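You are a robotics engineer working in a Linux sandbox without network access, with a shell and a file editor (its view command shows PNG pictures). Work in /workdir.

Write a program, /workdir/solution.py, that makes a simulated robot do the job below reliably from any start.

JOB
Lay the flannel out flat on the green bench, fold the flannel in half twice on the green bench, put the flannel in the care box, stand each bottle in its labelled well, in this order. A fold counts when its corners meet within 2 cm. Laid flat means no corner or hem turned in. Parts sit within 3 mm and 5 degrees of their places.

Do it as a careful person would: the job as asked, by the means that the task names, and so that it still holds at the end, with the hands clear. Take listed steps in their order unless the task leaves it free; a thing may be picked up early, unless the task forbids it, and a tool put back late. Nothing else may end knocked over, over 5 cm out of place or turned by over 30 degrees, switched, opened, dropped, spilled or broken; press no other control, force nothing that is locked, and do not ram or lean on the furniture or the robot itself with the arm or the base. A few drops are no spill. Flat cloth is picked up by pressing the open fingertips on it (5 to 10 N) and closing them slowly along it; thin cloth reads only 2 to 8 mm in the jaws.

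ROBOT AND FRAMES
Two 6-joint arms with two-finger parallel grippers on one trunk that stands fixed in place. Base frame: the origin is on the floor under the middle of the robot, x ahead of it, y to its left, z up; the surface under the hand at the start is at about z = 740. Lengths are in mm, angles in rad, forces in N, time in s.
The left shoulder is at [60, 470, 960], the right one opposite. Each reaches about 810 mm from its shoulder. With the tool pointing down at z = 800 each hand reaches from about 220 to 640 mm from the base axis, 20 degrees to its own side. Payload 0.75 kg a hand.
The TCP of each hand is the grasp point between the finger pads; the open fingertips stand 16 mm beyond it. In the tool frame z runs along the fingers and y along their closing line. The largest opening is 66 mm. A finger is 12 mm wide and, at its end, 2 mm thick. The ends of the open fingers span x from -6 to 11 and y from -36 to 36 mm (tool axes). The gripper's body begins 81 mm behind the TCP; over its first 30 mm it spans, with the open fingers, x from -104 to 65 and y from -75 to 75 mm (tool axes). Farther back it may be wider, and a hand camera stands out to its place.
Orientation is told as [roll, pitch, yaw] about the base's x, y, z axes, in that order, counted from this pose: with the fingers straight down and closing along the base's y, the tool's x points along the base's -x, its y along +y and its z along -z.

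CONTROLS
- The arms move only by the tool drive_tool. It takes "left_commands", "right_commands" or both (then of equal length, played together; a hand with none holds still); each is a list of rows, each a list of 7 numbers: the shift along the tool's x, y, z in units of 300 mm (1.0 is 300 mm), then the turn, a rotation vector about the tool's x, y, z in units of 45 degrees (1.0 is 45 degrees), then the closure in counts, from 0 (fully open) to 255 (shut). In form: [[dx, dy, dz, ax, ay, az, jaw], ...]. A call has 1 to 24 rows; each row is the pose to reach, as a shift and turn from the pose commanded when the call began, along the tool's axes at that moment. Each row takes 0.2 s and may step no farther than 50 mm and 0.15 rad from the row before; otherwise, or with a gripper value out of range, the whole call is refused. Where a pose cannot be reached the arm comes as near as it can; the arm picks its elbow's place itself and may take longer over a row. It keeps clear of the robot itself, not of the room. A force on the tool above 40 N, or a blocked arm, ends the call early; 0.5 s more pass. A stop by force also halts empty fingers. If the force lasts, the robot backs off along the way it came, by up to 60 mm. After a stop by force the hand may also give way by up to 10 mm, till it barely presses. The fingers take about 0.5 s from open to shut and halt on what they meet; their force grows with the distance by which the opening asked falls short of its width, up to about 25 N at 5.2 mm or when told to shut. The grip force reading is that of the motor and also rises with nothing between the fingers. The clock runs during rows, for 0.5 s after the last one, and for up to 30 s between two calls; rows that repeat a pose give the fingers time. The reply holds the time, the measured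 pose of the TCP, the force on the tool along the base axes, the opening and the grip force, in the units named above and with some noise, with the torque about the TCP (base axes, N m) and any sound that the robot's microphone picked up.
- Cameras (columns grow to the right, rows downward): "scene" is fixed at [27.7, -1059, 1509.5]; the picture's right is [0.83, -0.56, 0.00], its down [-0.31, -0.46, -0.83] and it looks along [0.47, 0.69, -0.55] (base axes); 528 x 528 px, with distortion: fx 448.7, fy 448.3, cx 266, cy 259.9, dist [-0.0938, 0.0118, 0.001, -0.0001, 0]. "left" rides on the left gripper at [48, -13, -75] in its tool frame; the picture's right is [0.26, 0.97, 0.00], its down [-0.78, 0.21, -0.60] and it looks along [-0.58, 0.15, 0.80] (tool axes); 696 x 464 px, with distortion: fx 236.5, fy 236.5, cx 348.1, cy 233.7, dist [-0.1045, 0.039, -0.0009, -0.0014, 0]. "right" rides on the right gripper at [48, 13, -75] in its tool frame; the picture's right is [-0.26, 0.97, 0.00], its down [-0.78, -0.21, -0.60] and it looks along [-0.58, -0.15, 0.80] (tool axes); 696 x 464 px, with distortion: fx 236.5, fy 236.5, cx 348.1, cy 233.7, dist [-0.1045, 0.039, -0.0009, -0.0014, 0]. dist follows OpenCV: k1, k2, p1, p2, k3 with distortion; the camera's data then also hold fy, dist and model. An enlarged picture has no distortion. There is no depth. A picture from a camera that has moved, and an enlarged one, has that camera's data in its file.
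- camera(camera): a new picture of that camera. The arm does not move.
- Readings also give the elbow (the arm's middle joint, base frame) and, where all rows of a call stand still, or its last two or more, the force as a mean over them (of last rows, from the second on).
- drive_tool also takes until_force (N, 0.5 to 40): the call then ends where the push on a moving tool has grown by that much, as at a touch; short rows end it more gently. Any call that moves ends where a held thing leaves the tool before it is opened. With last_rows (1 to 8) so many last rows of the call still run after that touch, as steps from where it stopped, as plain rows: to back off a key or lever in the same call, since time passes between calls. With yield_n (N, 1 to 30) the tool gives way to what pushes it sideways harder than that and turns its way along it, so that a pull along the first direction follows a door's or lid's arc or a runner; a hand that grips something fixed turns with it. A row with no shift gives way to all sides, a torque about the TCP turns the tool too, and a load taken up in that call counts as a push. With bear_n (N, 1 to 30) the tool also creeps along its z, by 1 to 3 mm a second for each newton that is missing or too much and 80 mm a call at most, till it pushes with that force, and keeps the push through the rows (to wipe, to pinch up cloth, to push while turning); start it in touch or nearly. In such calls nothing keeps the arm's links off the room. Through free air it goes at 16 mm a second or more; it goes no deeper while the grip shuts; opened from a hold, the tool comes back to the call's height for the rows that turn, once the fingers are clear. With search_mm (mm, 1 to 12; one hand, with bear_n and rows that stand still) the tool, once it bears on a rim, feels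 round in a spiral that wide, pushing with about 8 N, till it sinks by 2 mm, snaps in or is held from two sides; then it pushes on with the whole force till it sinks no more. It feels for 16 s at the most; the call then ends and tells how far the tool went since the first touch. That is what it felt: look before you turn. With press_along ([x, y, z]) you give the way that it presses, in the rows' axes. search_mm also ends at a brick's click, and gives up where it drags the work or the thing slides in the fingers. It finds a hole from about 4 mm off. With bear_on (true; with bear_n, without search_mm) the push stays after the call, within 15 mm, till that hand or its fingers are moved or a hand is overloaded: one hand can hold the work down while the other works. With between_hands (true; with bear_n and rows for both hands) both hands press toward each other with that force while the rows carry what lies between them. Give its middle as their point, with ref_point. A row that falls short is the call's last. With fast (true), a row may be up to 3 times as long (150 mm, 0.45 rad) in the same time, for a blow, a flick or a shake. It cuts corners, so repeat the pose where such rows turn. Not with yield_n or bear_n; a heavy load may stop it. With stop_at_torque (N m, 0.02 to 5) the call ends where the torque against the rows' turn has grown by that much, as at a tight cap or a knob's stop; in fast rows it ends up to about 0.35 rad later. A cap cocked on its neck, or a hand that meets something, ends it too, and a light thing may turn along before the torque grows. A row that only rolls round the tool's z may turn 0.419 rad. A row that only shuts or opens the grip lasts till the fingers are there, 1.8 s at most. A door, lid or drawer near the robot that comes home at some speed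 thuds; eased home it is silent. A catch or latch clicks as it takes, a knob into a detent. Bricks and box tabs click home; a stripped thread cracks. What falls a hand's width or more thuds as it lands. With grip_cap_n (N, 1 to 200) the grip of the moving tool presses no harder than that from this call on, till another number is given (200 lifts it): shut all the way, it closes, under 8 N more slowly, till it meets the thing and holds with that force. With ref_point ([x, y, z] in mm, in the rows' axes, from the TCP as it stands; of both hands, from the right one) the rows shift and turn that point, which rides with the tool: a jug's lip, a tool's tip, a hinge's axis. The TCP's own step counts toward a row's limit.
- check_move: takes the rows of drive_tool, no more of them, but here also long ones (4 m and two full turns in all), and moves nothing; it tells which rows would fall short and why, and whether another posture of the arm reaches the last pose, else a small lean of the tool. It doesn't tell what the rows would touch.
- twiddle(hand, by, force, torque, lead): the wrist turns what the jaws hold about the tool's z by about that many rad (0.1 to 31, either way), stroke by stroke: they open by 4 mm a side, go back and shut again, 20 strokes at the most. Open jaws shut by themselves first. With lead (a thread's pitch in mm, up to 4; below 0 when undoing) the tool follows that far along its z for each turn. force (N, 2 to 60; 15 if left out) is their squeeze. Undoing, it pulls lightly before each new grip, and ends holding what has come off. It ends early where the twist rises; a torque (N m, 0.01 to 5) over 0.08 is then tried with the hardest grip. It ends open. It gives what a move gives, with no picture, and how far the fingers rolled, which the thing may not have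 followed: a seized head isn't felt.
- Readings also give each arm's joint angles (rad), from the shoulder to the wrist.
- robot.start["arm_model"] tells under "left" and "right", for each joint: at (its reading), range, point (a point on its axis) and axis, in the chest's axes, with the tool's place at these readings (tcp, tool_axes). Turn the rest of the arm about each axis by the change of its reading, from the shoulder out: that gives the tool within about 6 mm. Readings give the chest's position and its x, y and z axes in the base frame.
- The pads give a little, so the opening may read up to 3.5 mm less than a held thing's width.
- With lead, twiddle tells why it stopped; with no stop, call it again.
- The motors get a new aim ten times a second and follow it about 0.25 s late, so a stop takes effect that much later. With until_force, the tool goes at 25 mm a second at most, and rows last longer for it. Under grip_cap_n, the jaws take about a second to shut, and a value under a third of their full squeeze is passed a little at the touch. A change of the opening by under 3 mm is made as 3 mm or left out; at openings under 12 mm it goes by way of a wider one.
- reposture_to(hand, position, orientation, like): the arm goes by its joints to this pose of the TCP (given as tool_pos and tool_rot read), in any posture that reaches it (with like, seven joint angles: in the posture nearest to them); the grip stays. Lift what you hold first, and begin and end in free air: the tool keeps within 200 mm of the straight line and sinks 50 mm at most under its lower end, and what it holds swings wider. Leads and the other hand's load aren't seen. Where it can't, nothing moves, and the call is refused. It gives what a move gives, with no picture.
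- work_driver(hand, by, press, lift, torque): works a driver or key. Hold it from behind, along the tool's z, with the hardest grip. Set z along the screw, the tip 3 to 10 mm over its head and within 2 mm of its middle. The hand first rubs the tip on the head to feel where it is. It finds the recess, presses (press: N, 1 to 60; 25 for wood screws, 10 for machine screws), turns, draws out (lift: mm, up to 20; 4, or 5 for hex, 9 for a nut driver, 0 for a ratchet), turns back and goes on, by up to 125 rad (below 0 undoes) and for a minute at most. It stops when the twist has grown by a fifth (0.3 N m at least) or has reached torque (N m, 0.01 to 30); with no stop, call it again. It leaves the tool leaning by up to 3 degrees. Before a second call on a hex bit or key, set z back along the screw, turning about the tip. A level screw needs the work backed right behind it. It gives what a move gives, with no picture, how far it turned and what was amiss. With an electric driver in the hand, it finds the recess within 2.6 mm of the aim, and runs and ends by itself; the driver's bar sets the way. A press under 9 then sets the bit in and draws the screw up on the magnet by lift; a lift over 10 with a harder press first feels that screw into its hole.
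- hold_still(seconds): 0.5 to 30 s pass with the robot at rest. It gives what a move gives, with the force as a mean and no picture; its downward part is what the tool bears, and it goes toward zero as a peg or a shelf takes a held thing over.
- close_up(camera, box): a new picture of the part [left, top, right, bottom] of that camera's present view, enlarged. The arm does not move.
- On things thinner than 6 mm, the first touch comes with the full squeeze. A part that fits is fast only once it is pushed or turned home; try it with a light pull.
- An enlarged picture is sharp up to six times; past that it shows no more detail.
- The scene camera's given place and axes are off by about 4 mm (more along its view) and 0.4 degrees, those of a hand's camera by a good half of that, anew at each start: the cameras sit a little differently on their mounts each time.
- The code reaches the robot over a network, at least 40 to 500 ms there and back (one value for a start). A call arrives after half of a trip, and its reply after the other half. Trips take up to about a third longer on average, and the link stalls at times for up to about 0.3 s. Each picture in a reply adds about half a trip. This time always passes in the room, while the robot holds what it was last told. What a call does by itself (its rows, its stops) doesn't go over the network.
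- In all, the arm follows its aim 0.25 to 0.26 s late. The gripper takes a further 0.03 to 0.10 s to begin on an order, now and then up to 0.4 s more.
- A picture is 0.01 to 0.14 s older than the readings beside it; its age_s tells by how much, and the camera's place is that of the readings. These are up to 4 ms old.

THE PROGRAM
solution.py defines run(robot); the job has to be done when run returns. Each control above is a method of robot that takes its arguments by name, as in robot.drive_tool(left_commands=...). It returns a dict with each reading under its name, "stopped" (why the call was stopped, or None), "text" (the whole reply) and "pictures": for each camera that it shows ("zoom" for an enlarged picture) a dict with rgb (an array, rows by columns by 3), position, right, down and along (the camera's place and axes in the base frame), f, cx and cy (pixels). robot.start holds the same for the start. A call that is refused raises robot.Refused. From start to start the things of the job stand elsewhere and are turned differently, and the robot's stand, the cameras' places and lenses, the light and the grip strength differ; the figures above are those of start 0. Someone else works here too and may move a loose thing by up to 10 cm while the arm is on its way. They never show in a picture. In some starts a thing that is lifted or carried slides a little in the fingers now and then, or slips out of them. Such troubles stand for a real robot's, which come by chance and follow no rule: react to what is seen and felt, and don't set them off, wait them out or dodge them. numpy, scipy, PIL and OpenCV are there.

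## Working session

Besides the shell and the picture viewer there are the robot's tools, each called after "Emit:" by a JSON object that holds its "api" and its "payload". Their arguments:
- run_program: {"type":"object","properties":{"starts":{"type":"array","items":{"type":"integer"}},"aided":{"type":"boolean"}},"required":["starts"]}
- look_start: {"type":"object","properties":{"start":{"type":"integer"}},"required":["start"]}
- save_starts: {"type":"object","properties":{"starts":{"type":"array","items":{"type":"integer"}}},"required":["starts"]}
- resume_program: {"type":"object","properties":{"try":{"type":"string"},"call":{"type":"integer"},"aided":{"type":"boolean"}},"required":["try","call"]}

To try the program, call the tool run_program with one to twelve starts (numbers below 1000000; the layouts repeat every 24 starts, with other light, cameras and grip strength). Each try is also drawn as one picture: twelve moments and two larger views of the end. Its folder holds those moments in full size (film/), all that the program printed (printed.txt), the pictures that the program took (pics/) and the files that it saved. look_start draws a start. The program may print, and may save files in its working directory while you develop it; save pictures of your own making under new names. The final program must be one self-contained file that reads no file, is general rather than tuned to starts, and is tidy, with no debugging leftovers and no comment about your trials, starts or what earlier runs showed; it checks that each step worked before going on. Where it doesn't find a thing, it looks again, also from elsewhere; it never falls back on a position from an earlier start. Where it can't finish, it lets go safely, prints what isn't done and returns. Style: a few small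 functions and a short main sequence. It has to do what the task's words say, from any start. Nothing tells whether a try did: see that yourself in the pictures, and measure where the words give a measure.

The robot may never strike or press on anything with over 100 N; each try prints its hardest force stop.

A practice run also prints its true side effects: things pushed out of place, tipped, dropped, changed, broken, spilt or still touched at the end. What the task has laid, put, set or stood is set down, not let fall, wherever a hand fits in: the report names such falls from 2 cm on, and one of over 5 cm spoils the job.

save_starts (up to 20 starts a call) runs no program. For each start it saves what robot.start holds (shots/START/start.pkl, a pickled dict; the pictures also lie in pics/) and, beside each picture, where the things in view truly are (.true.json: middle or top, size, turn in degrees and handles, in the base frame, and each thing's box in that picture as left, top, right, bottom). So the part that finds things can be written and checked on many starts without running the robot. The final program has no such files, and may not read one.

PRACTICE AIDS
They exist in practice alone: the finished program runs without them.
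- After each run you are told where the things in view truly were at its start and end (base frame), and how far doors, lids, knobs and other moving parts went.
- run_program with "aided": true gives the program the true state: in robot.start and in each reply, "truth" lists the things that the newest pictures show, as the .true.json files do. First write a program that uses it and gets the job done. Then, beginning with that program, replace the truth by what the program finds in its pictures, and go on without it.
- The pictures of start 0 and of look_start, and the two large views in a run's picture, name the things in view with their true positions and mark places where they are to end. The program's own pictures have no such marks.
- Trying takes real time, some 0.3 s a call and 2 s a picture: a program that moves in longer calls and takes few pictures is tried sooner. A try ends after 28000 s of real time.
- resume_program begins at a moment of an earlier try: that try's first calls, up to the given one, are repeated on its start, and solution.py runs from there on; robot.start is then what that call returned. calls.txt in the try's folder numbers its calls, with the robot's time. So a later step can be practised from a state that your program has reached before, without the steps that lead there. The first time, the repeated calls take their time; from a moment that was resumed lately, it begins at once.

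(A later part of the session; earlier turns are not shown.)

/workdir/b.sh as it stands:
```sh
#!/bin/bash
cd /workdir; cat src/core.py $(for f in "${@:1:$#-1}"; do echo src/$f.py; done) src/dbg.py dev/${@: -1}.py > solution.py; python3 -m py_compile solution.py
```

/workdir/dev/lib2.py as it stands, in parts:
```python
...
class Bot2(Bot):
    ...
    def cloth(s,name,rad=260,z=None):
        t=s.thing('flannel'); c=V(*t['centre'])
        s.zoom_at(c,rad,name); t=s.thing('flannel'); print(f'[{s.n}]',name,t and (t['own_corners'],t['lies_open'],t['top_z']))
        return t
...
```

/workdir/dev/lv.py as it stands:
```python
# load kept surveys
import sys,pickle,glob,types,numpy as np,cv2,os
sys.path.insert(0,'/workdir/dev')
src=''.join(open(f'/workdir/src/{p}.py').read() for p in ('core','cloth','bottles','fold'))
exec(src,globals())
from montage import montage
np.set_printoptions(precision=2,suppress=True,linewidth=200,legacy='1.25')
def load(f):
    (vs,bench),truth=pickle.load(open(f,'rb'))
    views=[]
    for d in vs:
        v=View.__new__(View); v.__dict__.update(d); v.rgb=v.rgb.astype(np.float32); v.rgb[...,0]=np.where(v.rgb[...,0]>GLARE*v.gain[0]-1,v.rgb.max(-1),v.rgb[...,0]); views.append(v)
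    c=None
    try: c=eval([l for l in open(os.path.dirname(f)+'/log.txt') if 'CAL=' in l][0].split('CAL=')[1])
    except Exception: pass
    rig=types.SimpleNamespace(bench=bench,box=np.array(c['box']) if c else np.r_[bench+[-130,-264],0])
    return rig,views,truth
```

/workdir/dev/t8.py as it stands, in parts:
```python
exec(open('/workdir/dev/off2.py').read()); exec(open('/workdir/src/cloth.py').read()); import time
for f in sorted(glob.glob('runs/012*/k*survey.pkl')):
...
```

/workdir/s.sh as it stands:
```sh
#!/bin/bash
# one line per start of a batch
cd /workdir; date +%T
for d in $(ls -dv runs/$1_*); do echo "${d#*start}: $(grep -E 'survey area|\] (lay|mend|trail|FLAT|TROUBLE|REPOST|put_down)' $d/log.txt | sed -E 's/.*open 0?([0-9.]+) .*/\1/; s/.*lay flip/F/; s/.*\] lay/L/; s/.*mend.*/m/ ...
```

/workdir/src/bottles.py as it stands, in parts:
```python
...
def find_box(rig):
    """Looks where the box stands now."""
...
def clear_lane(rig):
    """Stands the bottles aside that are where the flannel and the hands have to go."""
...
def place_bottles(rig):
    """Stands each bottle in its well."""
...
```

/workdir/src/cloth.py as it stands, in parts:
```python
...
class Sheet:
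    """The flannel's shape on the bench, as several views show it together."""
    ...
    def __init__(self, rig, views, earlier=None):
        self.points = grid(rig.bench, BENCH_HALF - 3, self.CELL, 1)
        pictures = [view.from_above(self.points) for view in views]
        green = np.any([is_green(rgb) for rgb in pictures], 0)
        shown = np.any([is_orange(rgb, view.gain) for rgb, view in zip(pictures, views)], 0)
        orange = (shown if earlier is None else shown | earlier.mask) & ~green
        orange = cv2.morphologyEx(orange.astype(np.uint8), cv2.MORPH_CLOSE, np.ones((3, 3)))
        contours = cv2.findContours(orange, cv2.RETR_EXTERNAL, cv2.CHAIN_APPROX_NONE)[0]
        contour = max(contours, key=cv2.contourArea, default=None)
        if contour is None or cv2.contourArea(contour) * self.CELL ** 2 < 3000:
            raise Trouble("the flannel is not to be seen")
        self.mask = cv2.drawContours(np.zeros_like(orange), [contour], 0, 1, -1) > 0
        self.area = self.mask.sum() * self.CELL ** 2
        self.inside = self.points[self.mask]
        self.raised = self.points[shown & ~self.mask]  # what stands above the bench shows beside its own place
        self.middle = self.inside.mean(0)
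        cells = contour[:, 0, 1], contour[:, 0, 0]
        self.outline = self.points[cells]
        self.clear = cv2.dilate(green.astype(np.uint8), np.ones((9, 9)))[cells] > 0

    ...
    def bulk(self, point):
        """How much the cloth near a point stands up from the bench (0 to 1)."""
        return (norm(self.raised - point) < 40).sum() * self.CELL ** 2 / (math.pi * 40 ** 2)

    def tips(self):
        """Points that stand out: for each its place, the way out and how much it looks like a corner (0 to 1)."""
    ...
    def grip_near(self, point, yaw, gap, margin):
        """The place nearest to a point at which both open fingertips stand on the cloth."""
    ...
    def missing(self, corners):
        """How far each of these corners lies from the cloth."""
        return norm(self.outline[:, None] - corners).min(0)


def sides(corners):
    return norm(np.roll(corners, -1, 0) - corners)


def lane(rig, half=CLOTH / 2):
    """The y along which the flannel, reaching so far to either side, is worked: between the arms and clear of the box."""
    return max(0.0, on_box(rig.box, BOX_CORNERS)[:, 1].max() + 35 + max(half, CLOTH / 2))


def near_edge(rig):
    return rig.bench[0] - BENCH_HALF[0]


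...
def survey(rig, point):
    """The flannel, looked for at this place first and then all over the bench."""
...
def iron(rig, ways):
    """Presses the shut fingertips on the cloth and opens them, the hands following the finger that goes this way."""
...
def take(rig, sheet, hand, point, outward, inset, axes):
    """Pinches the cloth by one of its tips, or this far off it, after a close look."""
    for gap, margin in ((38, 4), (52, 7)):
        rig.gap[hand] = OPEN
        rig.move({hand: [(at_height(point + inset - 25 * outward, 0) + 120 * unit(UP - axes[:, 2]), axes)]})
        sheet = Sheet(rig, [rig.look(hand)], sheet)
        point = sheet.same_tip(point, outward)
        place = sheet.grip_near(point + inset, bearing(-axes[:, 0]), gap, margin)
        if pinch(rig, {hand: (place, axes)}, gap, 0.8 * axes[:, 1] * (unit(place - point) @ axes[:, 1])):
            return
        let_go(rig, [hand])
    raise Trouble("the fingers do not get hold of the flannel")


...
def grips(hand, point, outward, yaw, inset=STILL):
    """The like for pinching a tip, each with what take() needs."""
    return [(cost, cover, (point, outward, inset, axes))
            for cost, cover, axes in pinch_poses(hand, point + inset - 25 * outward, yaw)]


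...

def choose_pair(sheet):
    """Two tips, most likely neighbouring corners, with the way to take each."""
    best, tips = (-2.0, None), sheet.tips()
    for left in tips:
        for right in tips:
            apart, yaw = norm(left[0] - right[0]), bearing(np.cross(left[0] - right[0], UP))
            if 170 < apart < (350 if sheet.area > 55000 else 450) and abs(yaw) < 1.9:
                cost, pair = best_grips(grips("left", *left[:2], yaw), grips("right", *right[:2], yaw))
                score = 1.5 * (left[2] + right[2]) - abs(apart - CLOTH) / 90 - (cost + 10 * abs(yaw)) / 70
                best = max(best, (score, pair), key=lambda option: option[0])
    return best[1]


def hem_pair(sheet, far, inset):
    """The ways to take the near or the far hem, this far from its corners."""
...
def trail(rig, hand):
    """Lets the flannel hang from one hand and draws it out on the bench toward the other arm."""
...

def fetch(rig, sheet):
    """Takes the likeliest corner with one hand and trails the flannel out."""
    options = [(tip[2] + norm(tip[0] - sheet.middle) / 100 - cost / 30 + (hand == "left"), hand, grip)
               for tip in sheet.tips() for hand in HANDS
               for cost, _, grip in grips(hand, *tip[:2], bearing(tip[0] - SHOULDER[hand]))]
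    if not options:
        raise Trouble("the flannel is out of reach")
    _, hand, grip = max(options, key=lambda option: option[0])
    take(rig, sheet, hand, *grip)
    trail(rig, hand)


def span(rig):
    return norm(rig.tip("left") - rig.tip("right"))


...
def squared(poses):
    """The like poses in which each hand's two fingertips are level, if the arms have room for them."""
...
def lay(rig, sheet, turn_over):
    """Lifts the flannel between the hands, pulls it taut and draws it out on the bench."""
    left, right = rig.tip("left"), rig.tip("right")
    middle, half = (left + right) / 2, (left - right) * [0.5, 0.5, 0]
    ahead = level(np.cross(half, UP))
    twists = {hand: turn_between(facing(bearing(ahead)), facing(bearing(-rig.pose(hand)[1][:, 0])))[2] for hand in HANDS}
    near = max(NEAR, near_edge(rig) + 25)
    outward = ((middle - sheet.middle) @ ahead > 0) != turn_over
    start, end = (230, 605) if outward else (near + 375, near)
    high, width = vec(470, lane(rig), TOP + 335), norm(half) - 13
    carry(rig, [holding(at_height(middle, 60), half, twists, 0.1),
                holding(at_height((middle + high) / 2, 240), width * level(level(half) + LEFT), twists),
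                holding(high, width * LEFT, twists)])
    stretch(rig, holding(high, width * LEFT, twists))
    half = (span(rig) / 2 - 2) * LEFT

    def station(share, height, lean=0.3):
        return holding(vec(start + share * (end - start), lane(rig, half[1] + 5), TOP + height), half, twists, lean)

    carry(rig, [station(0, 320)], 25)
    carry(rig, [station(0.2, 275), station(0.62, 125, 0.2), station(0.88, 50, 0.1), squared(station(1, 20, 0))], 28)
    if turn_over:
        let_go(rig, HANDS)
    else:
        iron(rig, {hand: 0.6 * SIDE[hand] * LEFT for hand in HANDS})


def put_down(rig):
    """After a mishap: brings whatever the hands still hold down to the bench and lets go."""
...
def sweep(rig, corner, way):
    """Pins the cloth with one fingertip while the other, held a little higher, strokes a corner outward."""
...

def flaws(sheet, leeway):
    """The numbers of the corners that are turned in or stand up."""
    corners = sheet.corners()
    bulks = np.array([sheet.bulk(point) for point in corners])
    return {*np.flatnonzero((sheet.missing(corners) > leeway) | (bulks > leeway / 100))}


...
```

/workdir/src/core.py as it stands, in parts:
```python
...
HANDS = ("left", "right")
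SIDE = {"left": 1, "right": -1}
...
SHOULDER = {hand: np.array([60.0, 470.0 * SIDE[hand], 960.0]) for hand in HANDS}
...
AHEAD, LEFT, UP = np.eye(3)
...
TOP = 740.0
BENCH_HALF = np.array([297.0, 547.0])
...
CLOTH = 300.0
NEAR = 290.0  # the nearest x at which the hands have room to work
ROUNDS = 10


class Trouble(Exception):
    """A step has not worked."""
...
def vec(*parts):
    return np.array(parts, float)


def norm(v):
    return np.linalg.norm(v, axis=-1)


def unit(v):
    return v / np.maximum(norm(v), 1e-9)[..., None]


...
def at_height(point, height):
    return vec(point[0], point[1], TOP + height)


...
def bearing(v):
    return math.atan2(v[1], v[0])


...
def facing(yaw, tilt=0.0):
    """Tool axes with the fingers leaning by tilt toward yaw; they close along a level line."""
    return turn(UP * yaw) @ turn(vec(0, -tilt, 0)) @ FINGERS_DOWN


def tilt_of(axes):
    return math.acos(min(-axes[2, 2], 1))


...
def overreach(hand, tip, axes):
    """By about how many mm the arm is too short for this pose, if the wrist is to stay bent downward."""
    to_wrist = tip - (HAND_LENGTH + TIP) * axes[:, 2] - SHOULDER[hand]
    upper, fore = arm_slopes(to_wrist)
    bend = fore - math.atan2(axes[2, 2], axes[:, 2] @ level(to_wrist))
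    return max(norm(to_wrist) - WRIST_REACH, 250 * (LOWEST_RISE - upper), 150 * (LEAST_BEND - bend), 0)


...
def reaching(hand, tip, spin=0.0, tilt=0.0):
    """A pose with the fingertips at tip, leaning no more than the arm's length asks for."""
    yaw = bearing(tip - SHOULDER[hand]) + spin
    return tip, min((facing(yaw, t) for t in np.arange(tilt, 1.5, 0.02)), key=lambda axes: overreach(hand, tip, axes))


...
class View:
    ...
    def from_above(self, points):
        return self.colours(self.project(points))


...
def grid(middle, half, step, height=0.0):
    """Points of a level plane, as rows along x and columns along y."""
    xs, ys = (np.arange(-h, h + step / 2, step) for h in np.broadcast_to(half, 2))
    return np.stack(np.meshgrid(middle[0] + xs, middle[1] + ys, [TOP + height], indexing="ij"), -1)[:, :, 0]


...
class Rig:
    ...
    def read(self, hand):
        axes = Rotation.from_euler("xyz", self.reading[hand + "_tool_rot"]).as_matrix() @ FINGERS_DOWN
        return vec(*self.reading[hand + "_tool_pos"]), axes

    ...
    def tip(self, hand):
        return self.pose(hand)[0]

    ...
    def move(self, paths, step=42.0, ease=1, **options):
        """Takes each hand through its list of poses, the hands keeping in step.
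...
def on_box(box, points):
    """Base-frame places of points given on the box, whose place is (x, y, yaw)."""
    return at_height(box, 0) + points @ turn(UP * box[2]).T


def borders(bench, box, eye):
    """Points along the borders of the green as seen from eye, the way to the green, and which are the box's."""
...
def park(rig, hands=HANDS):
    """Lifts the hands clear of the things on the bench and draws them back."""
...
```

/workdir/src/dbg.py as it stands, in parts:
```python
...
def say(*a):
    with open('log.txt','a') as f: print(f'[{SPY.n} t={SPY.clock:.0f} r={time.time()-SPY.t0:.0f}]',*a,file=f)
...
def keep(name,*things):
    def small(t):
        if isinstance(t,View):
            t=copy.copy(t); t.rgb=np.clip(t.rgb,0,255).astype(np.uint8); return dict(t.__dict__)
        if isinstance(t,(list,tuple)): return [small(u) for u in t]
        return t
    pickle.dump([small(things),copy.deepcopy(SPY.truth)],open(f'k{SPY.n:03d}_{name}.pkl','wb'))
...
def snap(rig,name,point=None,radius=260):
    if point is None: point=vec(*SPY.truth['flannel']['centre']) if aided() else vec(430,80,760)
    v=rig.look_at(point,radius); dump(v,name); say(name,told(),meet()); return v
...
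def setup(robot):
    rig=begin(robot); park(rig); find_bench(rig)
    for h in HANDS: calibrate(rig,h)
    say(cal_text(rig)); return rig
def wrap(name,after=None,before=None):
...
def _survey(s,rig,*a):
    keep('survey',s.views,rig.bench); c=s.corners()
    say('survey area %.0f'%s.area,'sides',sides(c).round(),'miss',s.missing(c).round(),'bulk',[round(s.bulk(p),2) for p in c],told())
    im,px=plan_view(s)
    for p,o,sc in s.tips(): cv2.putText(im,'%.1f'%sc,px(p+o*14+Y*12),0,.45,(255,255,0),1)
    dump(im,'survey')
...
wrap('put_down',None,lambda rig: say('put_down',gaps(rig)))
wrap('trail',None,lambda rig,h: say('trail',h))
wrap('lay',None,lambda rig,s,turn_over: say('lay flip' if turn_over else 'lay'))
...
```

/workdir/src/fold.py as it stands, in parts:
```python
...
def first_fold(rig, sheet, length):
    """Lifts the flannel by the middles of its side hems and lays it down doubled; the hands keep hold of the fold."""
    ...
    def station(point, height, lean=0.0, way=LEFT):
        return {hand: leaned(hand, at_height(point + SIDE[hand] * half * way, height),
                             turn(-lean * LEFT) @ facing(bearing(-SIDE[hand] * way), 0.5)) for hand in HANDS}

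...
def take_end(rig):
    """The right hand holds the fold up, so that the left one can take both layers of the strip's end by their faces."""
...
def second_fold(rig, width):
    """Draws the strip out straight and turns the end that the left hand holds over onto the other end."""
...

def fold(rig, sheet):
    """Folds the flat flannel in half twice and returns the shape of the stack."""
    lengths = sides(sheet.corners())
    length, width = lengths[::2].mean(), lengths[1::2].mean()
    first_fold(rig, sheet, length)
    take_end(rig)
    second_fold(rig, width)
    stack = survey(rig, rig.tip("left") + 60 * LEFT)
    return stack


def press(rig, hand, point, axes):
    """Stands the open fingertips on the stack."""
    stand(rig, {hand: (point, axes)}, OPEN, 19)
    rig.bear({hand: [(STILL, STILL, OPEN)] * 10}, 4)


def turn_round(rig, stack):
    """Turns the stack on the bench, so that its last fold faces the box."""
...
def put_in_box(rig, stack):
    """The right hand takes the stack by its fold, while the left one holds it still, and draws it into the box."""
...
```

View /workdir/dev/m0.png

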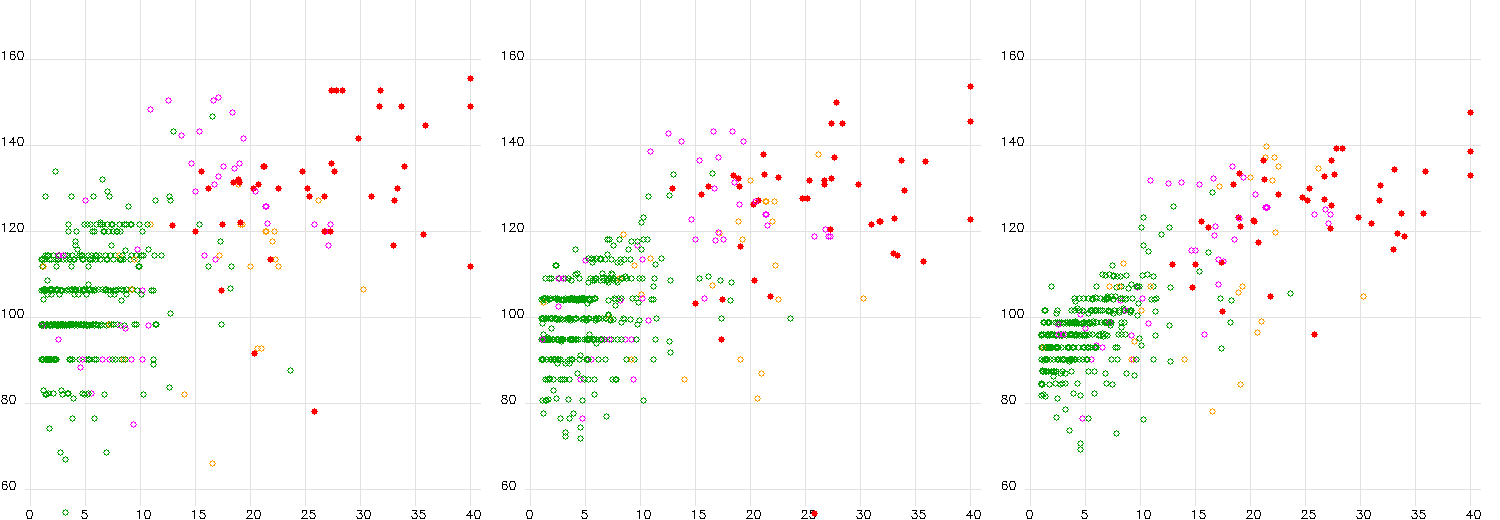

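```bash
cd /workdir; cp src/cloth.py dev/cloth_v2.py; python3 - <<'E'
s=open('src/cloth.py').read()
def rep(a,b):
    global s
    assert s.count(a)==1,(s.count(a),a); s=s.replace(a,b)
rep('''        place = sheet.grip_near(point + inset, bearing(-axes[:, 0]), gap, margin)
''','''        yaw = bearing(np.cross(axes[:, 1], UP))
        place = sheet.grip_near(point + inset, yaw, gap, margin)
        axes = min((facing(yaw, tilt_of(axes) + more) for more in np.arange(0, 0.3, 0.03)),
                   key=lambda option: overreach(hand, place, option))
''')
rep('''def choose_pair(sheet):
    """Two tips, most likely neighbouring corners, with the way to take each."""
''','''def choose_pair(sheet, laid):
    """Two tips, most likely neighbouring corners and not the two that were just laid, with the way to take each."""
''')
rep('''                best = max(best, (score, pair), key''','''                score -= 1.5 * (len(laid) > 0 and norm(laid - [left[0], right[0]]).max() < 60)
                best = max(best, (score, pair), key''')
a=s.index('def fetch('); b=s.index('def span(')
s=s[:a]+'''def take_one(rig, sheet, hands, merit):
    """Takes the tip of the greatest merit with one of these hands and returns that hand."""
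    options = [(merit(*tip) - cost + 30 * (hand == "left"), hand, grip) for tip in sheet.tips() for hand in hands
               for cost, _, grip in grips(hand, *tip[:2], bearing(tip[0] - SHOULDER[hand]))]
    if not options:
        raise Trouble("the flannel is out of reach")
    _, hand, grip = max(options, key=lambda option: option[0])
    take(rig, sheet, hand, *grip)
    return hand


def fetch(rig, sheet):
    """With one hand, draws the flannel to where both reach it or, if it is there, trails it out by its likeliest corner."""
    shift = vec(max(400, near_edge(rig) + 120), 110, sheet.middle[2]) - sheet.middle
    if norm(shift) < 60 or sheet.area > 45000:
        return trail(rig, take_one(rig, sheet, HANDS, lambda tip, _, square: 30 * square + 0.3 * norm(tip - sheet.middle)))
    hand = take_one(rig, sheet, HANDS, lambda tip, *_: (tip - sheet.middle) @ unit(shift))
    start = rig.tip(hand)
    end = start + shift + 20 * unit(shift)
    rig.move({hand: [reaching(hand, at_height(*place)) for place in ((start, 26), (end, 26), (end, 18))]}, 20, ease=5)
    iron(rig, {hand: 0.6 * unit(shift)})


'''+s[b:]
rep('''    """Lifts the flannel between the hands, pulls it taut and draws it out on the bench."""
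''','''    """Lifts the flannel between the hands, pulls it taut and draws it out on the bench; returns where they let go."""
''')
rep('''    near = max(NEAR, near_edge(rig) + 25)
    outward = ((middle - sheet.middle) @ ahead > 0) != turn_over
    start, end = (230, 605) if outward else (near + 375, near)
''','')
rep('''    half = (span(rig) / 2 - 2) * LEFT
''','''    half, near = (span(rig) / 2 - 2) * LEFT, max(NEAR, near_edge(rig) + 25)
    outward = span(rig) > CLOTH or ((middle - sheet.middle) @ ahead > 0) != turn_over
    start, end = (230, 605) if outward else (near + 375, near)
''')
rep('''squared(station(1, 20, 0))], 28)
''','''squared(station(1, 20, 0))], 28)
    laid = np.array([rig.tip(hand) for hand in HANDS])
''')
rep('''        iron(rig, {hand: 0.6 * SIDE[hand] * LEFT for hand in HANDS})
''','''        iron(rig, {hand: 0.6 * SIDE[hand] * LEFT for hand in HANDS})
    return laid
''')
a=s.index('def flaws(')
s=s[:a]+'''def flaws(sheet):
    """The numbers of the corners that are turned in or stand up."""
    corners = sheet.corners()
    bulks = np.array([sheet.bulk(point) for point in corners])
    return {*np.flatnonzero((sheet.missing(corners) > 12.5) | (bulks > 0.12))}


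def is_spread(sheet, leeway):
    """Whether the flannel has its full length and width."""
    return (np.sort(sides(sheet.corners())) > vec(293, 293, 312, 312) - leeway).all() and sheet.area > 92500 - 350 * leeway


def shake_out(rig, sheet, pair, turn_over=False):
    """Lays the flannel by this pair of grips and returns where the hands let go."""
    for hand in HANDS:
        take(rig, sheet, hand, *pair[hand])
    return lay(rig, sheet, turn_over)


def smooth(rig, sheet, bad):
    """Strokes these corners outward."""
    corners = sheet.corners()
    for k in bad:
        sweep(rig, corners[k], unit(unit(corners[k] - corners[[k - 1, k - 3]]).sum(0)))


def turn_out(rig, sheet, pair, far):
    """Turns the flannel over by the near or the far hem, strokes out the other hem's corners and lays it by those."""
    laid = shake_out(rig, sheet, pair, turn_over=True)
    sheet = survey(rig, vec(450, lane(rig), TOP))
    if sheet.area < 68000:
        return laid
    if bad := flaws(sheet) & HEMS[far]:
        smooth(rig, sheet, bad)
        sheet = survey(rig, sheet.middle)
    pair = hem_pair(sheet, far, 0)
    return shake_out(rig, sheet, pair) if pair else laid


def lay_again(rig, sheet, thorough):
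    """Lays a nearly flat flannel anew by its better hem, if need be by way of its other face."""
    bad = flaws(sheet)
    far = len(bad & HEMS[False]) > len(bad & HEMS[True])
    if thorough and bad and (pair := hem_pair(sheet, far, 40)):
        return turn_out(rig, sheet, pair, far)
    if pair := hem_pair(sheet, far, 0) or hem_pair(sheet, not far, 0) or choose_pair(sheet, []):
        return shake_out(rig, sheet, pair)
    raise Trouble("the flannel is out of reach")


def flatten(rig):
    """Shakes the flannel out and smooths it till it lies flat, and returns its shape."""
    place, areas, laid, relays, swept = vec(450, lane(rig) + 120, TOP), [], [], 0, False
    for _ in range(ROUNDS):
        sheet = survey(rig, place)
        place, bad = vec(450, lane(rig), TOP), flaws(sheet)
        if is_spread(sheet, 10 + min(relays, 5)) and not bad:
            return sheet
        swept = bad and not swept and is_spread(sheet, 16)
        areas.append(sheet.area)
        stuck = len(areas) > 3 and max(areas[-3:]) < min(1.05 * areas[-4], 65000)
        try:
            if swept:
                smooth(rig, sheet, bad)
            elif sheet.area > 80000 and sheet.missing(sheet.corners()).max() < 45:
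                relays += 1
                laid = lay_again(rig, sheet, relays % 2 == 0)
            elif not stuck and (pair := choose_pair(sheet, laid)):
                laid = shake_out(rig, sheet, pair)
            else:
                areas, laid = [], []
                fetch(rig, sheet)
        except Trouble:
            put_down(rig)
    raise Trouble("the flannel does not come to lie flat")
'''
open('src/cloth.py','w').write(s)

s=open('src/core.py').read()
rep('''ROUNDS = 10
''','''HEMS = {False: {0, 3}, True: {1, 2}}  # the numbers of the corners of the near and of the far hem
ROUNDS = 14
''')
open('src/core.py','w').write(s)

s=open('src/fold.py').read()
a=s.index('def fold('); b=s.index('def press(')
s=s[:a]+'''def is_neat(stack, length, width):
    """Whether the stack has a quarter of the flannel's size and no layer ends short of its borders."""
    corners = stack.corners()
    points = grid(stack.middle, 100, 1, 10)
    shade = np.log(cv2.GaussianBlur(stack.views[-1].from_above(points)[..., :2].sum(-1), (0, 0), 1) + 20)
    depth = np.min([(points - a) @ np.cross(UP, unit(b - a)) for a, b in zip(corners, np.roll(corners, -1, 0))], 0)
    inner = (depth > 24) & (norm(points - corners[:2].mean(0)) > 55)
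    edges = (np.hypot(*np.gradient(shade))[inner] > 0.045).sum()
    excess = sides(corners) - vec(length, width, length, width) / 2
    say("neat", edges, excess, stack.missing(corners))
    return True


def fold(rig, sheet):
    """Folds the flat flannel in half twice and returns the shape of the stack."""
    lengths = sides(sheet.corners())
    length, width = lengths[::2].mean(), lengths[1::2].mean()
    first_fold(rig, sheet, length)
    take_end(rig)
    second_fold(rig, width)
    stack = survey(rig, rig.tip("left") + 60 * LEFT)
    if not is_neat(stack, length, width):
        raise Trouble("the corners of the folded flannel do not meet")
    return stack


'''+s[b:]
open('src/fold.py','w').write(s)
s=open('src/cloth.py').read()
rep('''        self.points = grid(rig.bench, BENCH_HALF - 3, self.CELL, 1)
''','''        self.views, self.points = views, grid(rig.bench, BENCH_HALF - 3, self.CELL, 1)
''')
open('src/cloth.py','w').write(s)
s=open('src/dbg.py').read()
rep("""wrap('trail',None,lambda rig,h: say('trail',h))""","""wrap('trail',None,lambda rig,h: say('trail',h)); wrap('fetch',None,lambda rig,s: say('fetch',s.middle))""")
open('src/dbg.py','w').write(s)
s=open('s.sh').read()
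rep("(lay|mend|trail|","(lay|mend|trail|fetch|"); rep("s/.*trail.*/t/;","s/.*trail.*/t/; s/.*fetch.*/f/;")
open('s.sh','w').write(s)
E
cat > dev/w1.py <<'E'
def run(robot):
    rig=setup(robot)
    try:
        clear_lane(rig)
        sheet=flatten(rig); snap(rig,'FLAT')
        try:
            stack=fold(rig,sheet)
            turn_round(rig,stack); stack=survey(rig,stack.middle+40*X)
            find_box(rig); put_in_box(rig,stack)
        except Trouble: snap(rig,'trouble'); put_down(rig); raise
        keep('inbox',find_box(rig),rig.box)
        place_bottles(rig); say('BOTTLES')
    except Trouble: pass
    park(rig); snap(rig,'end',on_box(rig.box,vec(0,-20,30)),190)
E
./b.sh cloth bottles fold w1; python3 - <<'E'
exec(open('/workdir/dev/lv.py').read())
for d in sorted(glob.glob('/workdir/runs/067_*')):
    rig,views,t=load(sorted(glob.glob(d+'/k*_survey.pkl'))[0]); s=Sheet(rig,views); own=np.array(t['flannel']['own_corners'])
    shift=vec(max(400, near_edge(rig) + 120), 110, s.middle[2])-s.middle
    o=[((tip[0]-s.middle)@unit(shift) - cost + 30 * (hand == "left"), hand, grip) for tip in s.tips() for hand in HANDS for cost, _, grip in grips(hand, *tip[:2], bearing(tip[0] - SHOULDER[hand]))]
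    _,h,g=max(o,key=lambda o:o[0]); e=g[0]+shift+20*unit(shift)
    print(d[-2:],choose_pair(s,[]) is not None,int(s.area),shift[:2].round(),h,'c%d'%norm(own-g[0]).argmin(),int(norm((own-g[0])[:,:2]).min()),e[:2].round(),round(tilt_of(reaching(h,at_height(e,18))[1]),2))
E
```

```text
24 True 14863 [-47. -10.] left c2 66 [318. 120.] 0.0
25 True 25071 [-21. -55.] left c1 20 [390. -38.] 0.2
26 True 19044 [19. -8.] left c1 1 [516.  22.] 0.38
28 False 20297 [ -49. -127.] left c1 15 [397. -44.] 0.24
31 False 22896 [  -3. -151.] left c1 63 [454.  -6.] 0.26
33 False 20353 [ -62. -267.] left c1 16 [447.   1.] 0.2
36 False 20558 [ -71. -106.] left c1 23 [402. -34.] 0.22
37 False 19761 [ -48. -156.] left c1 6 [418. -46.] 0.32
40 False 21757 [ -13. -274.] left c1 19 [437. -28.] 0.3
41 False 18517 [  24. -111.] left c1 13 [406. -31.] 0.22
42 False 19822 [ -32. -214.] left c1 21 [484. -35.] 0.5
44 True 26952 [ 16. -68.] left c1 10 [422. -40.] 0.3
```

Emit:
{"api": "run_program", "payload": {"starts": [28,29,30,31,33,34,35,36,37,40,41,42], "aided": true}}

```text
start 28: the program ran to its end; ended at 977 s after 460 calls; force stops 0; side effects: none; picture: runs/082_start28/film.png
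truly, at the start (base frame, mm): flannel middle [460.0, 199.0, 765.0], its own corners [[501.0, 184.0, 741.0], [438.0, 103.0, 741.0], [414.0, 166.0, 742.0], [473.0, 348.0, 742.0]], 24% lying open; green bench top [498.0, -80.0, 740.0], turned -90.0 degrees; care box top [368.0, -344.0, 744.0], turned -90.0 degrees; polish bottle middle [630.0, -526.0, 791.0], turned 46.0 degrees; oil bottle middle [573.0, -292.0, 785.0], turned -140.0 degrees; care box middle [368.0, -370.0, 756.0], turned -90.0 degrees
truly, at the end (base frame, mm): flannel middle [454.0, -10.0, 742.0], its own corners [[604.0, 142.0, 743.0], [613.0, -148.0, 741.0], [301.0, -164.0, 748.0], [305.0, 120.0, 741.0]], 98% lying open; green bench top [498.0, -80.0, 740.0], turned -90.0 degrees; care box top [368.0, -344.0, 744.0], turned -90.0 degrees; polish bottle middle [630.0, -526.0, 791.0], turned 46.0 degrees; oil bottle middle [549.0, -456.0, 785.0], turned -159.0 degrees; blue plug middle [416.0, 590.0, 747.0], turned -90.0 degrees; blue lead middle [299.0, 650.0, 743.0]; care box middle [368.0, -370.0, 756.0], turned -90.0 degrees; blue plug middle [416.0, 710.0, 747.0], turned -90.0 degrees; white plug middle [409.0, 759.0, 746.0], turned -90.0 degrees

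start 29: the program ran to its end; ended at 597 s after 426 calls; force stops 0; side effects: none; picture: runs/082_start29/film.png
truly, at the start (base frame, mm): flannel middle [389.0, 224.0, 762.0], its own corners [[458.0, 217.0, 741.0], [446.0, 133.0, 750.0], [367.0, 173.0, 741.0], [372.0, 380.0, 750.0]], 28% lying open; green bench top [548.0, -30.0, 740.0], turned -90.0 degrees; care box top [418.0, -294.0, 744.0], turned -90.0 degrees; polish bottle middle [599.0, -290.0, 791.0], turned -104.0 degrees; oil bottle middle [685.0, -476.0, 785.0], turned -107.0 degrees; saddle middle [458.0, -830.0, 747.0], turned -95.0 degrees; height wheel middle [413.0, -895.0, 744.0], turned -90.0 degrees; saddle middle [508.0, -830.0, 747.0], turned -91.0 degrees; tailpiece middle [523.0, -885.0, 747.0], turned -92.0 degrees; saddle middle [558.0, -830.0, 747.0], turned -87.0 degrees; bridge bar middle [523.0, -945.0, 745.0], turned -88.0 degrees
truly, at the end (base frame, mm): flannel middle [411.0, -292.0, 749.0], its own corners [[332.0, -246.0, 749.0], [332.0, -218.0, 746.0], [337.0, -205.0, 748.0], [329.0, -260.0, 750.0]], 28% lying open; green bench top [548.0, -30.0, 740.0], turned -90.0 degrees; care box top [420.0, -294.0, 744.0], turned -89.0 degrees; polish bottle middle [370.0, -426.0, 795.0], turned -114.0 degrees; oil bottle middle [480.0, -425.0, 789.0], turned -100.0 degrees; blue lead middle [349.0, 700.0, 743.0]; care box middle [420.0, -320.0, 756.0], turned -89.0 degrees; blue plug middle [466.0, 640.0, 747.0], turned -90.0 degrees

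start 30: the program ran to its end; ended at 418 s after 254 calls; force stops 0; side effects: none; picture: runs/082_start30/film.png
truly, at the start (base frame, mm): flannel middle [501.0, 163.0, 764.0], its own corners [[552.0, 144.0, 741.0], [515.0, 48.0, 748.0], [477.0, 132.0, 750.0], [505.0, 312.0, 742.0]], 23% lying open; green bench top [548.0, -130.0, 740.0], turned -90.0 degrees; care box top [418.0, -394.0, 744.0], turned -90.0 degrees; polish bottle middle [671.0, -431.0, 791.0], turned -66.0 degrees; oil bottle middle [664.0, -347.0, 785.0], turned 124.0 degrees; saddle middle [458.0, -930.0, 747.0], turned -95.0 degrees; height wheel middle [413.0, -995.0, 744.0], turned -90.0 degrees
truly, at the end (base frame, mm): flannel middle [407.0, 115.0, 746.0], its own corners [[360.0, 222.0, 741.0], [364.0, 222.0, 741.0], [315.0, 21.0, 741.0], [373.0, 207.0, 764.0]], 33% lying open; green bench top [548.0, -130.0, 740.0], turned -90.0 degrees; care box top [418.0, -394.0, 744.0], turned -90.0 degrees; polish bottle middle [671.0, -431.0, 791.0], turned -66.0 degrees; oil bottle middle [664.0, -347.0, 785.0], turned 124.0 degrees; blue lead middle [349.0, 600.0, 743.0]; care box middle [418.0, -420.0, 756.0], turned -90.0 degrees; blue plug middle [466.0, 540.0, 747.0], turned -90.0 degrees; blue plug middle [466.0, 660.0, 747.0], turned -90.0 degrees

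start 31: the program ran to its end; ended at 382 s after 222 calls; force stops 0; side effects: none; picture: runs/082_start31/film.png
truly, at the start (base frame, mm): flannel middle [424.0, 238.0, 760.0], its own corners [[485.0, 242.0, 741.0], [520.0, 173.0, 759.0], [385.0, 178.0, 748.0], [404.0, 365.0, 741.0]], 26% lying open; green bench top [548.0, 20.0, 740.0], turned -90.0 degrees; care box top [418.0, -244.0, 744.0], turned -90.0 degrees; polish bottle middle [605.0, -277.0, 791.0], turned -21.0 degrees; oil bottle middle [603.0, -184.0, 785.0], turned -55.0 degrees; saddle middle [458.0, -780.0, 747.0], turned -95.0 degrees; height wheel middle [413.0, -845.0, 744.0], turned -90.0 degrees; saddle middle [508.0, -780.0, 747.0], turned -91.0 degrees; tailpiece middle [523.0, -835.0, 747.0], turned -92.0 degrees; saddle middle [558.0, -780.0, 747.0], turned -87.0 degrees; bridge bar middle [523.0, -895.0, 745.0], turned -88.0 degrees; saddle middle [608.0, -780.0, 747.0], turned -83.0 degrees
truly, at the end (base frame, mm): flannel middle [422.0, -39.0, 758.0], its own corners [[441.0, 15.0, 741.0], [386.0, -120.0, 742.0], [399.0, -126.0, 741.0], [404.0, 5.0, 741.0]], 24% lying open; green bench top [548.0, 20.0, 740.0], turned -90.0 degrees; care box top [418.0, -244.0, 744.0], turned -90.0 degrees; polish bottle middle [605.0, -277.0, 791.0], turned -21.0 degrees; oil bottle middle [592.0, -456.0, 785.0], turned -79.0 degrees; care box middle [418.0, -270.0, 756.0], turned -90.0 degrees; blue plug middle [466.0, 690.0, 747.0], turned -90.0 degrees; blue lead middle [349.0, 750.0, 743.0]

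start 33: the program ran to its end; ended at 724 s after 360 calls; force stops 0; side effects: none; picture: runs/082_start33/film.png
truly, at the start (base frame, mm): flannel middle [495.0, 362.0, 763.0], its own corners [[532.0, 371.0, 741.0], [522.0, 273.0, 741.0], [460.0, 315.0, 741.0], [453.0, 494.0, 742.0]], 25% lying open; green bench top [598.0, 20.0, 740.0], turned -90.0 degrees; care box top [468.0, -244.0, 744.0], turned -90.0 degrees; polish bottle middle [709.0, -232.0, 791.0], turned 159.0 degrees; oil bottle middle [734.0, -336.0, 785.0], turned 10.0 degrees; saddle middle [508.0, -780.0, 747.0], turned -95.0 degrees; height wheel middle [463.0, -845.0, 744.0], turned -90.0 degrees; saddle middle [558.0, -780.0, 747.0], turned -91.0 degrees; tailpiece middle [573.0, -835.0, 747.0], turned -92.0 degrees; saddle middle [608.0, -780.0, 747.0], turned -87.0 degrees; bridge bar middle [573.0, -895.0, 745.0], turned -88.0 degrees; saddle middle [658.0, -780.0, 747.0], turned -83.0 degrees
truly, at the end (base frame, mm): flannel middle [426.0, 165.0, 745.0], its own corners [[349.0, 251.0, 747.0], [343.0, 244.0, 743.0], [428.0, 56.0, 756.0], [363.0, 235.0, 767.0]], 30% lying open; green bench top [598.0, 20.0, 740.0], turned -90.0 degrees; care box top [469.0, -257.0, 744.0], turned -93.0 degrees; polish bottle middle [643.0, -451.0, 791.0], turned 175.0 degrees; oil bottle middle [734.0, -336.0, 785.0], turned 10.0 degrees; blue lead middle [399.0, 750.0, 743.0]; care box middle [468.0, -283.0, 756.0], turned -93.0 degrees; blue plug middle [516.0, 690.0, 747.0], turned -90.0 degrees

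start 34: the program ran to its end; ended at 580 s after 369 calls; force stops 0; side effects: none; picture: runs/082_start34/film.png
truly, at the start (base frame, mm): flannel middle [456.0, 218.0, 766.0], its own corners [[498.0, 197.0, 741.0], [421.0, 123.0, 741.0], [430.0, 179.0, 741.0], [495.0, 365.0, 756.0]], 24% lying open; green bench top [598.0, -80.0, 740.0], turned -90.0 degrees; care box top [468.0, -344.0, 744.0], turned -90.0 degrees; polish bottle middle [757.0, -343.0, 791.0], turned -23.0 degrees; oil bottle middle [651.0, -315.0, 785.0], turned 169.0 degrees; care box middle [468.0, -370.0, 756.0], turned -90.0 degrees
truly, at the end (base frame, mm): flannel middle [462.0, -348.0, 749.0], its own corners [[395.0, -273.0, 749.0], [385.0, -277.0, 750.0], [385.0, -276.0, 746.0], [393.0, -287.0, 752.0]], 26% lying open; green bench top [598.0, -80.0, 740.0], turned -90.0 degrees; care box top [467.0, -344.0, 744.0], turned -90.0 degrees; polish bottle middle [757.0, -343.0, 791.0], turned -23.0 degrees; oil bottle middle [525.0, -475.0, 789.0], turned 153.0 degrees; blue lead middle [399.0, 650.0, 743.0]; care box middle [467.0, -370.0, 756.0], turned -90.0 degrees; blue plug middle [516.0, 590.0, 747.0], turned -90.0 degrees; blue plug middle [516.0, 710.0, 747.0], turned -90.0 degrees

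start 35: the program ran to its end; ended at 559 s after 292 calls; force stops 0; side effects: none; picture: runs/082_start35/film.png
truly, at the start (base frame, mm): flannel middle [526.0, 308.0, 762.0], its own corners [[567.0, 295.0, 741.0], [504.0, 212.0, 741.0], [444.0, 307.0, 745.0], [533.0, 444.0, 741.0]], 22% lying open; green bench top [548.0, -30.0, 740.0], turned -90.0 degrees; care box top [418.0, -294.0, 744.0], turned -90.0 degrees; polish bottle middle [657.0, -338.0, 791.0], turned 15.0 degrees; oil bottle middle [662.0, -428.0, 785.0], turned 119.0 degrees; saddle middle [458.0, -830.0, 747.0], turned -95.0 degrees; height wheel middle [413.0, -895.0, 744.0], turned -90.0 degrees; saddle middle [508.0, -830.0, 747.0], turned -91.0 degrees; tailpiece middle [523.0, -885.0, 747.0], turned -92.0 degrees; saddle middle [558.0, -830.0, 747.0], turned -87.0 degrees; bridge bar middle [523.0, -945.0, 745.0], turned -88.0 degrees
truly, at the end (base frame, mm): flannel middle [399.0, -31.0, 762.0], its own corners [[404.0, 15.0, 742.0], [374.0, -109.0, 746.0], [374.0, -117.0, 746.0], [405.0, 1.0, 741.0]], 22% lying open; green bench top [548.0, -30.0, 740.0], turned -90.0 degrees; care box top [417.0, -305.0, 744.0], turned -88.0 degrees; polish bottle middle [657.0, -338.0, 791.0], turned 15.0 degrees; oil bottle middle [662.0, -428.0, 785.0], turned 119.0 degrees; blue lead middle [349.0, 700.0, 743.0]; care box middle [418.0, -331.0, 756.0], turned -88.0 degrees; blue plug middle [466.0, 640.0, 747.0], turned -90.0 degrees

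start 36: the program ran to its end; ended at 711 s after 356 calls; force stops 0; side effects: none; picture: runs/082_start36/film.png
truly, at the start (base frame, mm): flannel middle [478.0, 189.0, 765.0], its own corners [[521.0, 176.0, 741.0], [460.0, 90.0, 741.0], [436.0, 146.0, 742.0], [483.0, 332.0, 741.0]], 24% lying open; green bench top [498.0, -80.0, 740.0], turned -90.0 degrees; care box top [368.0, -344.0, 744.0], turned -90.0 degrees; polish bottle middle [622.0, -233.0, 791.0], turned 86.0 degrees; oil bottle middle [704.0, -268.0, 785.0], turned 151.0 degrees; saddle middle [408.0, -880.0, 747.0], turned -95.0 degrees; height wheel middle [363.0, -945.0, 744.0], turned -90.0 degrees; saddle middle [458.0, -880.0, 747.0], turned -91.0 degrees; saddle middle [508.0, -880.0, 747.0], turned -87.0 degrees; tailpiece middle [473.0, -935.0, 747.0], turned -92.0 degrees; saddle middle [558.0, -880.0, 747.0], turned -83.0 degrees; bridge bar middle [473.0, -995.0, 745.0], turned -88.0 degrees; wooden thumb rest middle [578.0, -965.0, 748.0], turned -90.0 degrees; care box middle [368.0, -370.0, 756.0], turned -90.0 degrees
truly, at the end (base frame, mm): flannel middle [407.0, -33.0, 758.0], its own corners [[418.0, 21.0, 741.0], [408.0, -104.0, 741.0], [362.0, -113.0, 741.0], [435.0, -13.0, 741.0]], 22% lying open; green bench top [498.0, -80.0, 740.0], turned -90.0 degrees; care box top [368.0, -344.0, 744.0], turned -90.0 degrees; polish bottle middle [545.0, -450.0, 791.0], turned 65.0 degrees; oil bottle middle [543.0, -540.0, 785.0], turned 160.0 degrees; blue plug middle [416.0, 590.0, 747.0], turned -90.0 degrees; blue lead middle [299.0, 650.0, 743.0]; care box middle [368.0, -370.0, 756.0], turned -90.0 degrees; blue plug middle [416.0, 710.0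, 747.0], turned -90.0 degrees; white plug middle [410.0, 759.0, 746.0], turned -90.0 degrees

start 37: the program ran to its end; ended at 422 s after 242 calls; force stops 0; side effects: none; picture: runs/082_start37/film.png
truly, at the start (base frame, mm): flannel middle [464.0, 234.0, 765.0], its own corners [[506.0, 218.0, 741.0], [471.0, 122.0, 749.0], [418.0, 205.0, 741.0], [458.0, 384.0, 756.0]], 23% lying open; green bench top [498.0, -80.0, 740.0], turned -90.0 degrees; care box top [368.0, -344.0, 744.0], turned -90.0 degrees; polish bottle middle [613.0, -206.0, 791.0], turned -37.0 degrees; oil bottle middle [668.0, -443.0, 785.0], turned -127.0 degrees; care box middle [368.0, -370.0, 756.0], turned -90.0 degrees
truly, at the end (base frame, mm): flannel middle [410.0, -43.0, 758.0], its own corners [[404.0, 10.0, 741.0], [409.0, -107.0, 741.0], [424.0, -105.0, 741.0], [361.0, 10.0, 741.0]], 21% lying open; green bench top [498.0, -80.0, 740.0], turned -90.0 degrees; care box top [368.0, -344.0, 744.0], turned -90.0 degrees; polish bottle middle [546.0, -451.0, 791.0], turned -60.0 degrees; oil bottle middle [668.0, -443.0, 785.0], turned -127.0 degrees; blue plug middle [416.0, 590.0, 747.0], turned -90.0 degrees; blue lead middle [299.0, 650.0, 743.0]; care box middle [368.0, -370.0, 756.0], turned -90.0 degrees; blue plug middle [416.0, 710.0, 747.0], turned -90.0 degrees

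start 40: the program ran to its end; ended at 380 s after 224 calls; force stops 0; side effects: none; picture: runs/082_start40/film.png
truly, at the start (base frame, mm): flannel middle [432.0, 366.0, 761.0], its own corners [[471.0, 359.0, 741.0], [432.0, 270.0, 745.0], [371.0, 322.0, 747.0], [386.0, 498.0, 741.0]], 23% lying open; green bench top [498.0, 20.0, 740.0], turned -90.0 degrees; care box top [368.0, -244.0, 744.0], turned -90.0 degrees; polish bottle middle [532.0, -155.0, 791.0], turned -52.0 degrees; oil bottle middle [616.0, -323.0, 785.0], turned 44.0 degrees; saddle middle [408.0, -780.0, 747.0], turned -95.0 degrees; saddle middle [458.0, -780.0, 747.0], turned -91.0 degrees; height wheel middle [363.0, -845.0, 744.0], turned -90.0 degrees; saddle middle [508.0, -780.0, 747.0], turned -87.0 degrees; tailpiece middle [473.0, -835.0, 747.0], turned -92.0 degrees; saddle middle [558.0, -780.0, 747.0], turned -83.0 degrees; bridge bar middle [473.0, -895.0, 745.0], turned -88.0 degrees; wooden thumb rest middle [578.0, -865.0, 748.0], turned -90.0 degrees; black knurled knob middle [633.0, -840.0, 749.0], turned -90.0 degrees
truly, at the end (base frame, mm): flannel middle [399.0, -36.0, 756.0], its own corners [[378.0, -122.0, 741.0], [377.0, -111.0, 741.0], [412.0, 10.0, 741.0], [447.0, -8.0, 741.0]], 23% lying open; green bench top [498.0, 20.0, 740.0], turned -90.0 degrees; care box top [594.0, -234.0, 744.0], turned -59.0 degrees; polish bottle middle [548.0, -452.0, 791.0], turned -83.0 degrees; oil bottle middle [765.0, -274.0, 785.0], turned 66.0 degrees; blue plug middle [416.0, 690.0, 747.0], turned -90.0 degrees; blue lead middle [299.0, 750.0, 743.0]

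start 41: the program ran to its end; ended at 574 s after 385 calls; force stops 0; side effects: none; picture: runs/082_start41/film.png
truly, at the start (base frame, mm): flannel middle [385.0, 196.0, 764.0], its own corners [[425.0, 187.0, 741.0], [365.0, 105.0, 741.0], [322.0, 176.0, 741.0], [371.0, 345.0, 755.0]], 22% lying open; green bench top [498.0, -80.0, 740.0], turned -90.0 degrees; care box top [368.0, -344.0, 744.0], turned -90.0 degrees; polish bottle middle [663.0, -259.0, 791.0], turned -25.0 degrees; oil bottle middle [545.0, -346.0, 785.0], turned -8.0 degrees; saddle middle [408.0, -880.0, 747.0], turned -95.0 degrees; height wheel middle [363.0, -945.0, 744.0], turned -90.0 degrees; saddle middle [458.0, -880.0, 747.0], turned -91.0 degrees; saddle middle [508.0, -880.0, 747.0], turned -87.0 degrees; tailpiece middle [473.0, -935.0, 747.0], turned -92.0 degrees; saddle middle [558.0, -880.0, 747.0], turned -83.0 degrees; bridge bar middle [473.0, -995.0, 745.0], turned -88.0 degrees
truly, at the end (base frame, mm): flannel middle [367.0, -349.0, 752.0], its own corners [[289.0, -284.0, 749.0], [284.0, -297.0, 747.0], [287.0, -290.0, 745.0], [290.0, -289.0, 750.0]], 25% lying open; green bench top [498.0, -80.0, 740.0], turned -90.0 degrees; care box top [365.0, -341.0, 744.0], turned -90.0 degrees; polish bottle middle [314.0, -473.0, 795.0], turned -45.0 degrees; oil bottle middle [424.0, -473.0, 789.0], turned -24.0 degrees; blue lead middle [299.0, 650.0, 743.0]; care box middle [365.0, -367.0, 756.0], turned -90.0 degrees; blue plug middle [416.0, 590.0, 747.0], turned -90.0 degrees

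start 42: the program ran to its end; ended at 382 s after 248 calls; force stops 0; side effects: none; picture: runs/082_start42/film.png
truly, at the start (base frame, mm): flannel middle [461.0, 294.0, 762.0], its own corners [[525.0, 290.0, 741.0], [500.0, 189.0, 743.0], [392.0, 263.0, 745.0], [476.0, 431.0, 741.0]], 25% lying open; green bench top [598.0, 20.0, 740.0], turned -90.0 degrees; care box top [468.0, -244.0, 744.0], turned -90.0 degrees; polish bottle middle [680.0, -195.0, 791.0], turned -58.0 degrees; oil bottle middle [502.0, -76.0, 785.0], turned -84.0 degrees; saddle middle [508.0, -780.0, 747.0], turned -95.0 degrees; height wheel middle [463.0, -845.0, 744.0], turned -90.0 degrees; saddle middle [558.0, -780.0, 747.0], turned -91.0 degrees; tailpiece middle [573.0, -835.0, 747.0], turned -92.0 degrees; saddle middle [608.0, -780.0, 747.0], turned -87.0 degrees; bridge bar middle [573.0, -895.0, 745.0], turned -88.0 degrees; saddle middle [658.0, -780.0, 747.0], turned -83.0 degrees; wooden thumb rest middle [678.0, -865.0, 748.0], turned -90.0 degrees
truly, at the end (base frame, mm): flannel middle [407.0, -17.0, 755.0], its own corners [[493.0, 42.0, 741.0], [381.0, -127.0, 741.0], [402.0, -126.0, 741.0], [462.0, 14.0, 741.0]], 28% lying open; green bench top [598.0, 20.0, 740.0], turned -90.0 degrees; care box top [468.0, -244.0, 744.0], turned -90.0 degrees; polish bottle middle [647.0, -363.0, 791.0], turned -89.0 degrees; oil bottle middle [645.0, -454.0, 785.0], turned -123.0 degrees; blue lead middle [399.0, 750.0, 743.0]; care box middle [468.0, -270.0, 756.0], turned -90.0 degrees; blue plug middle [516.0, 690.0, 747.0], turned -90.0 degrees
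```

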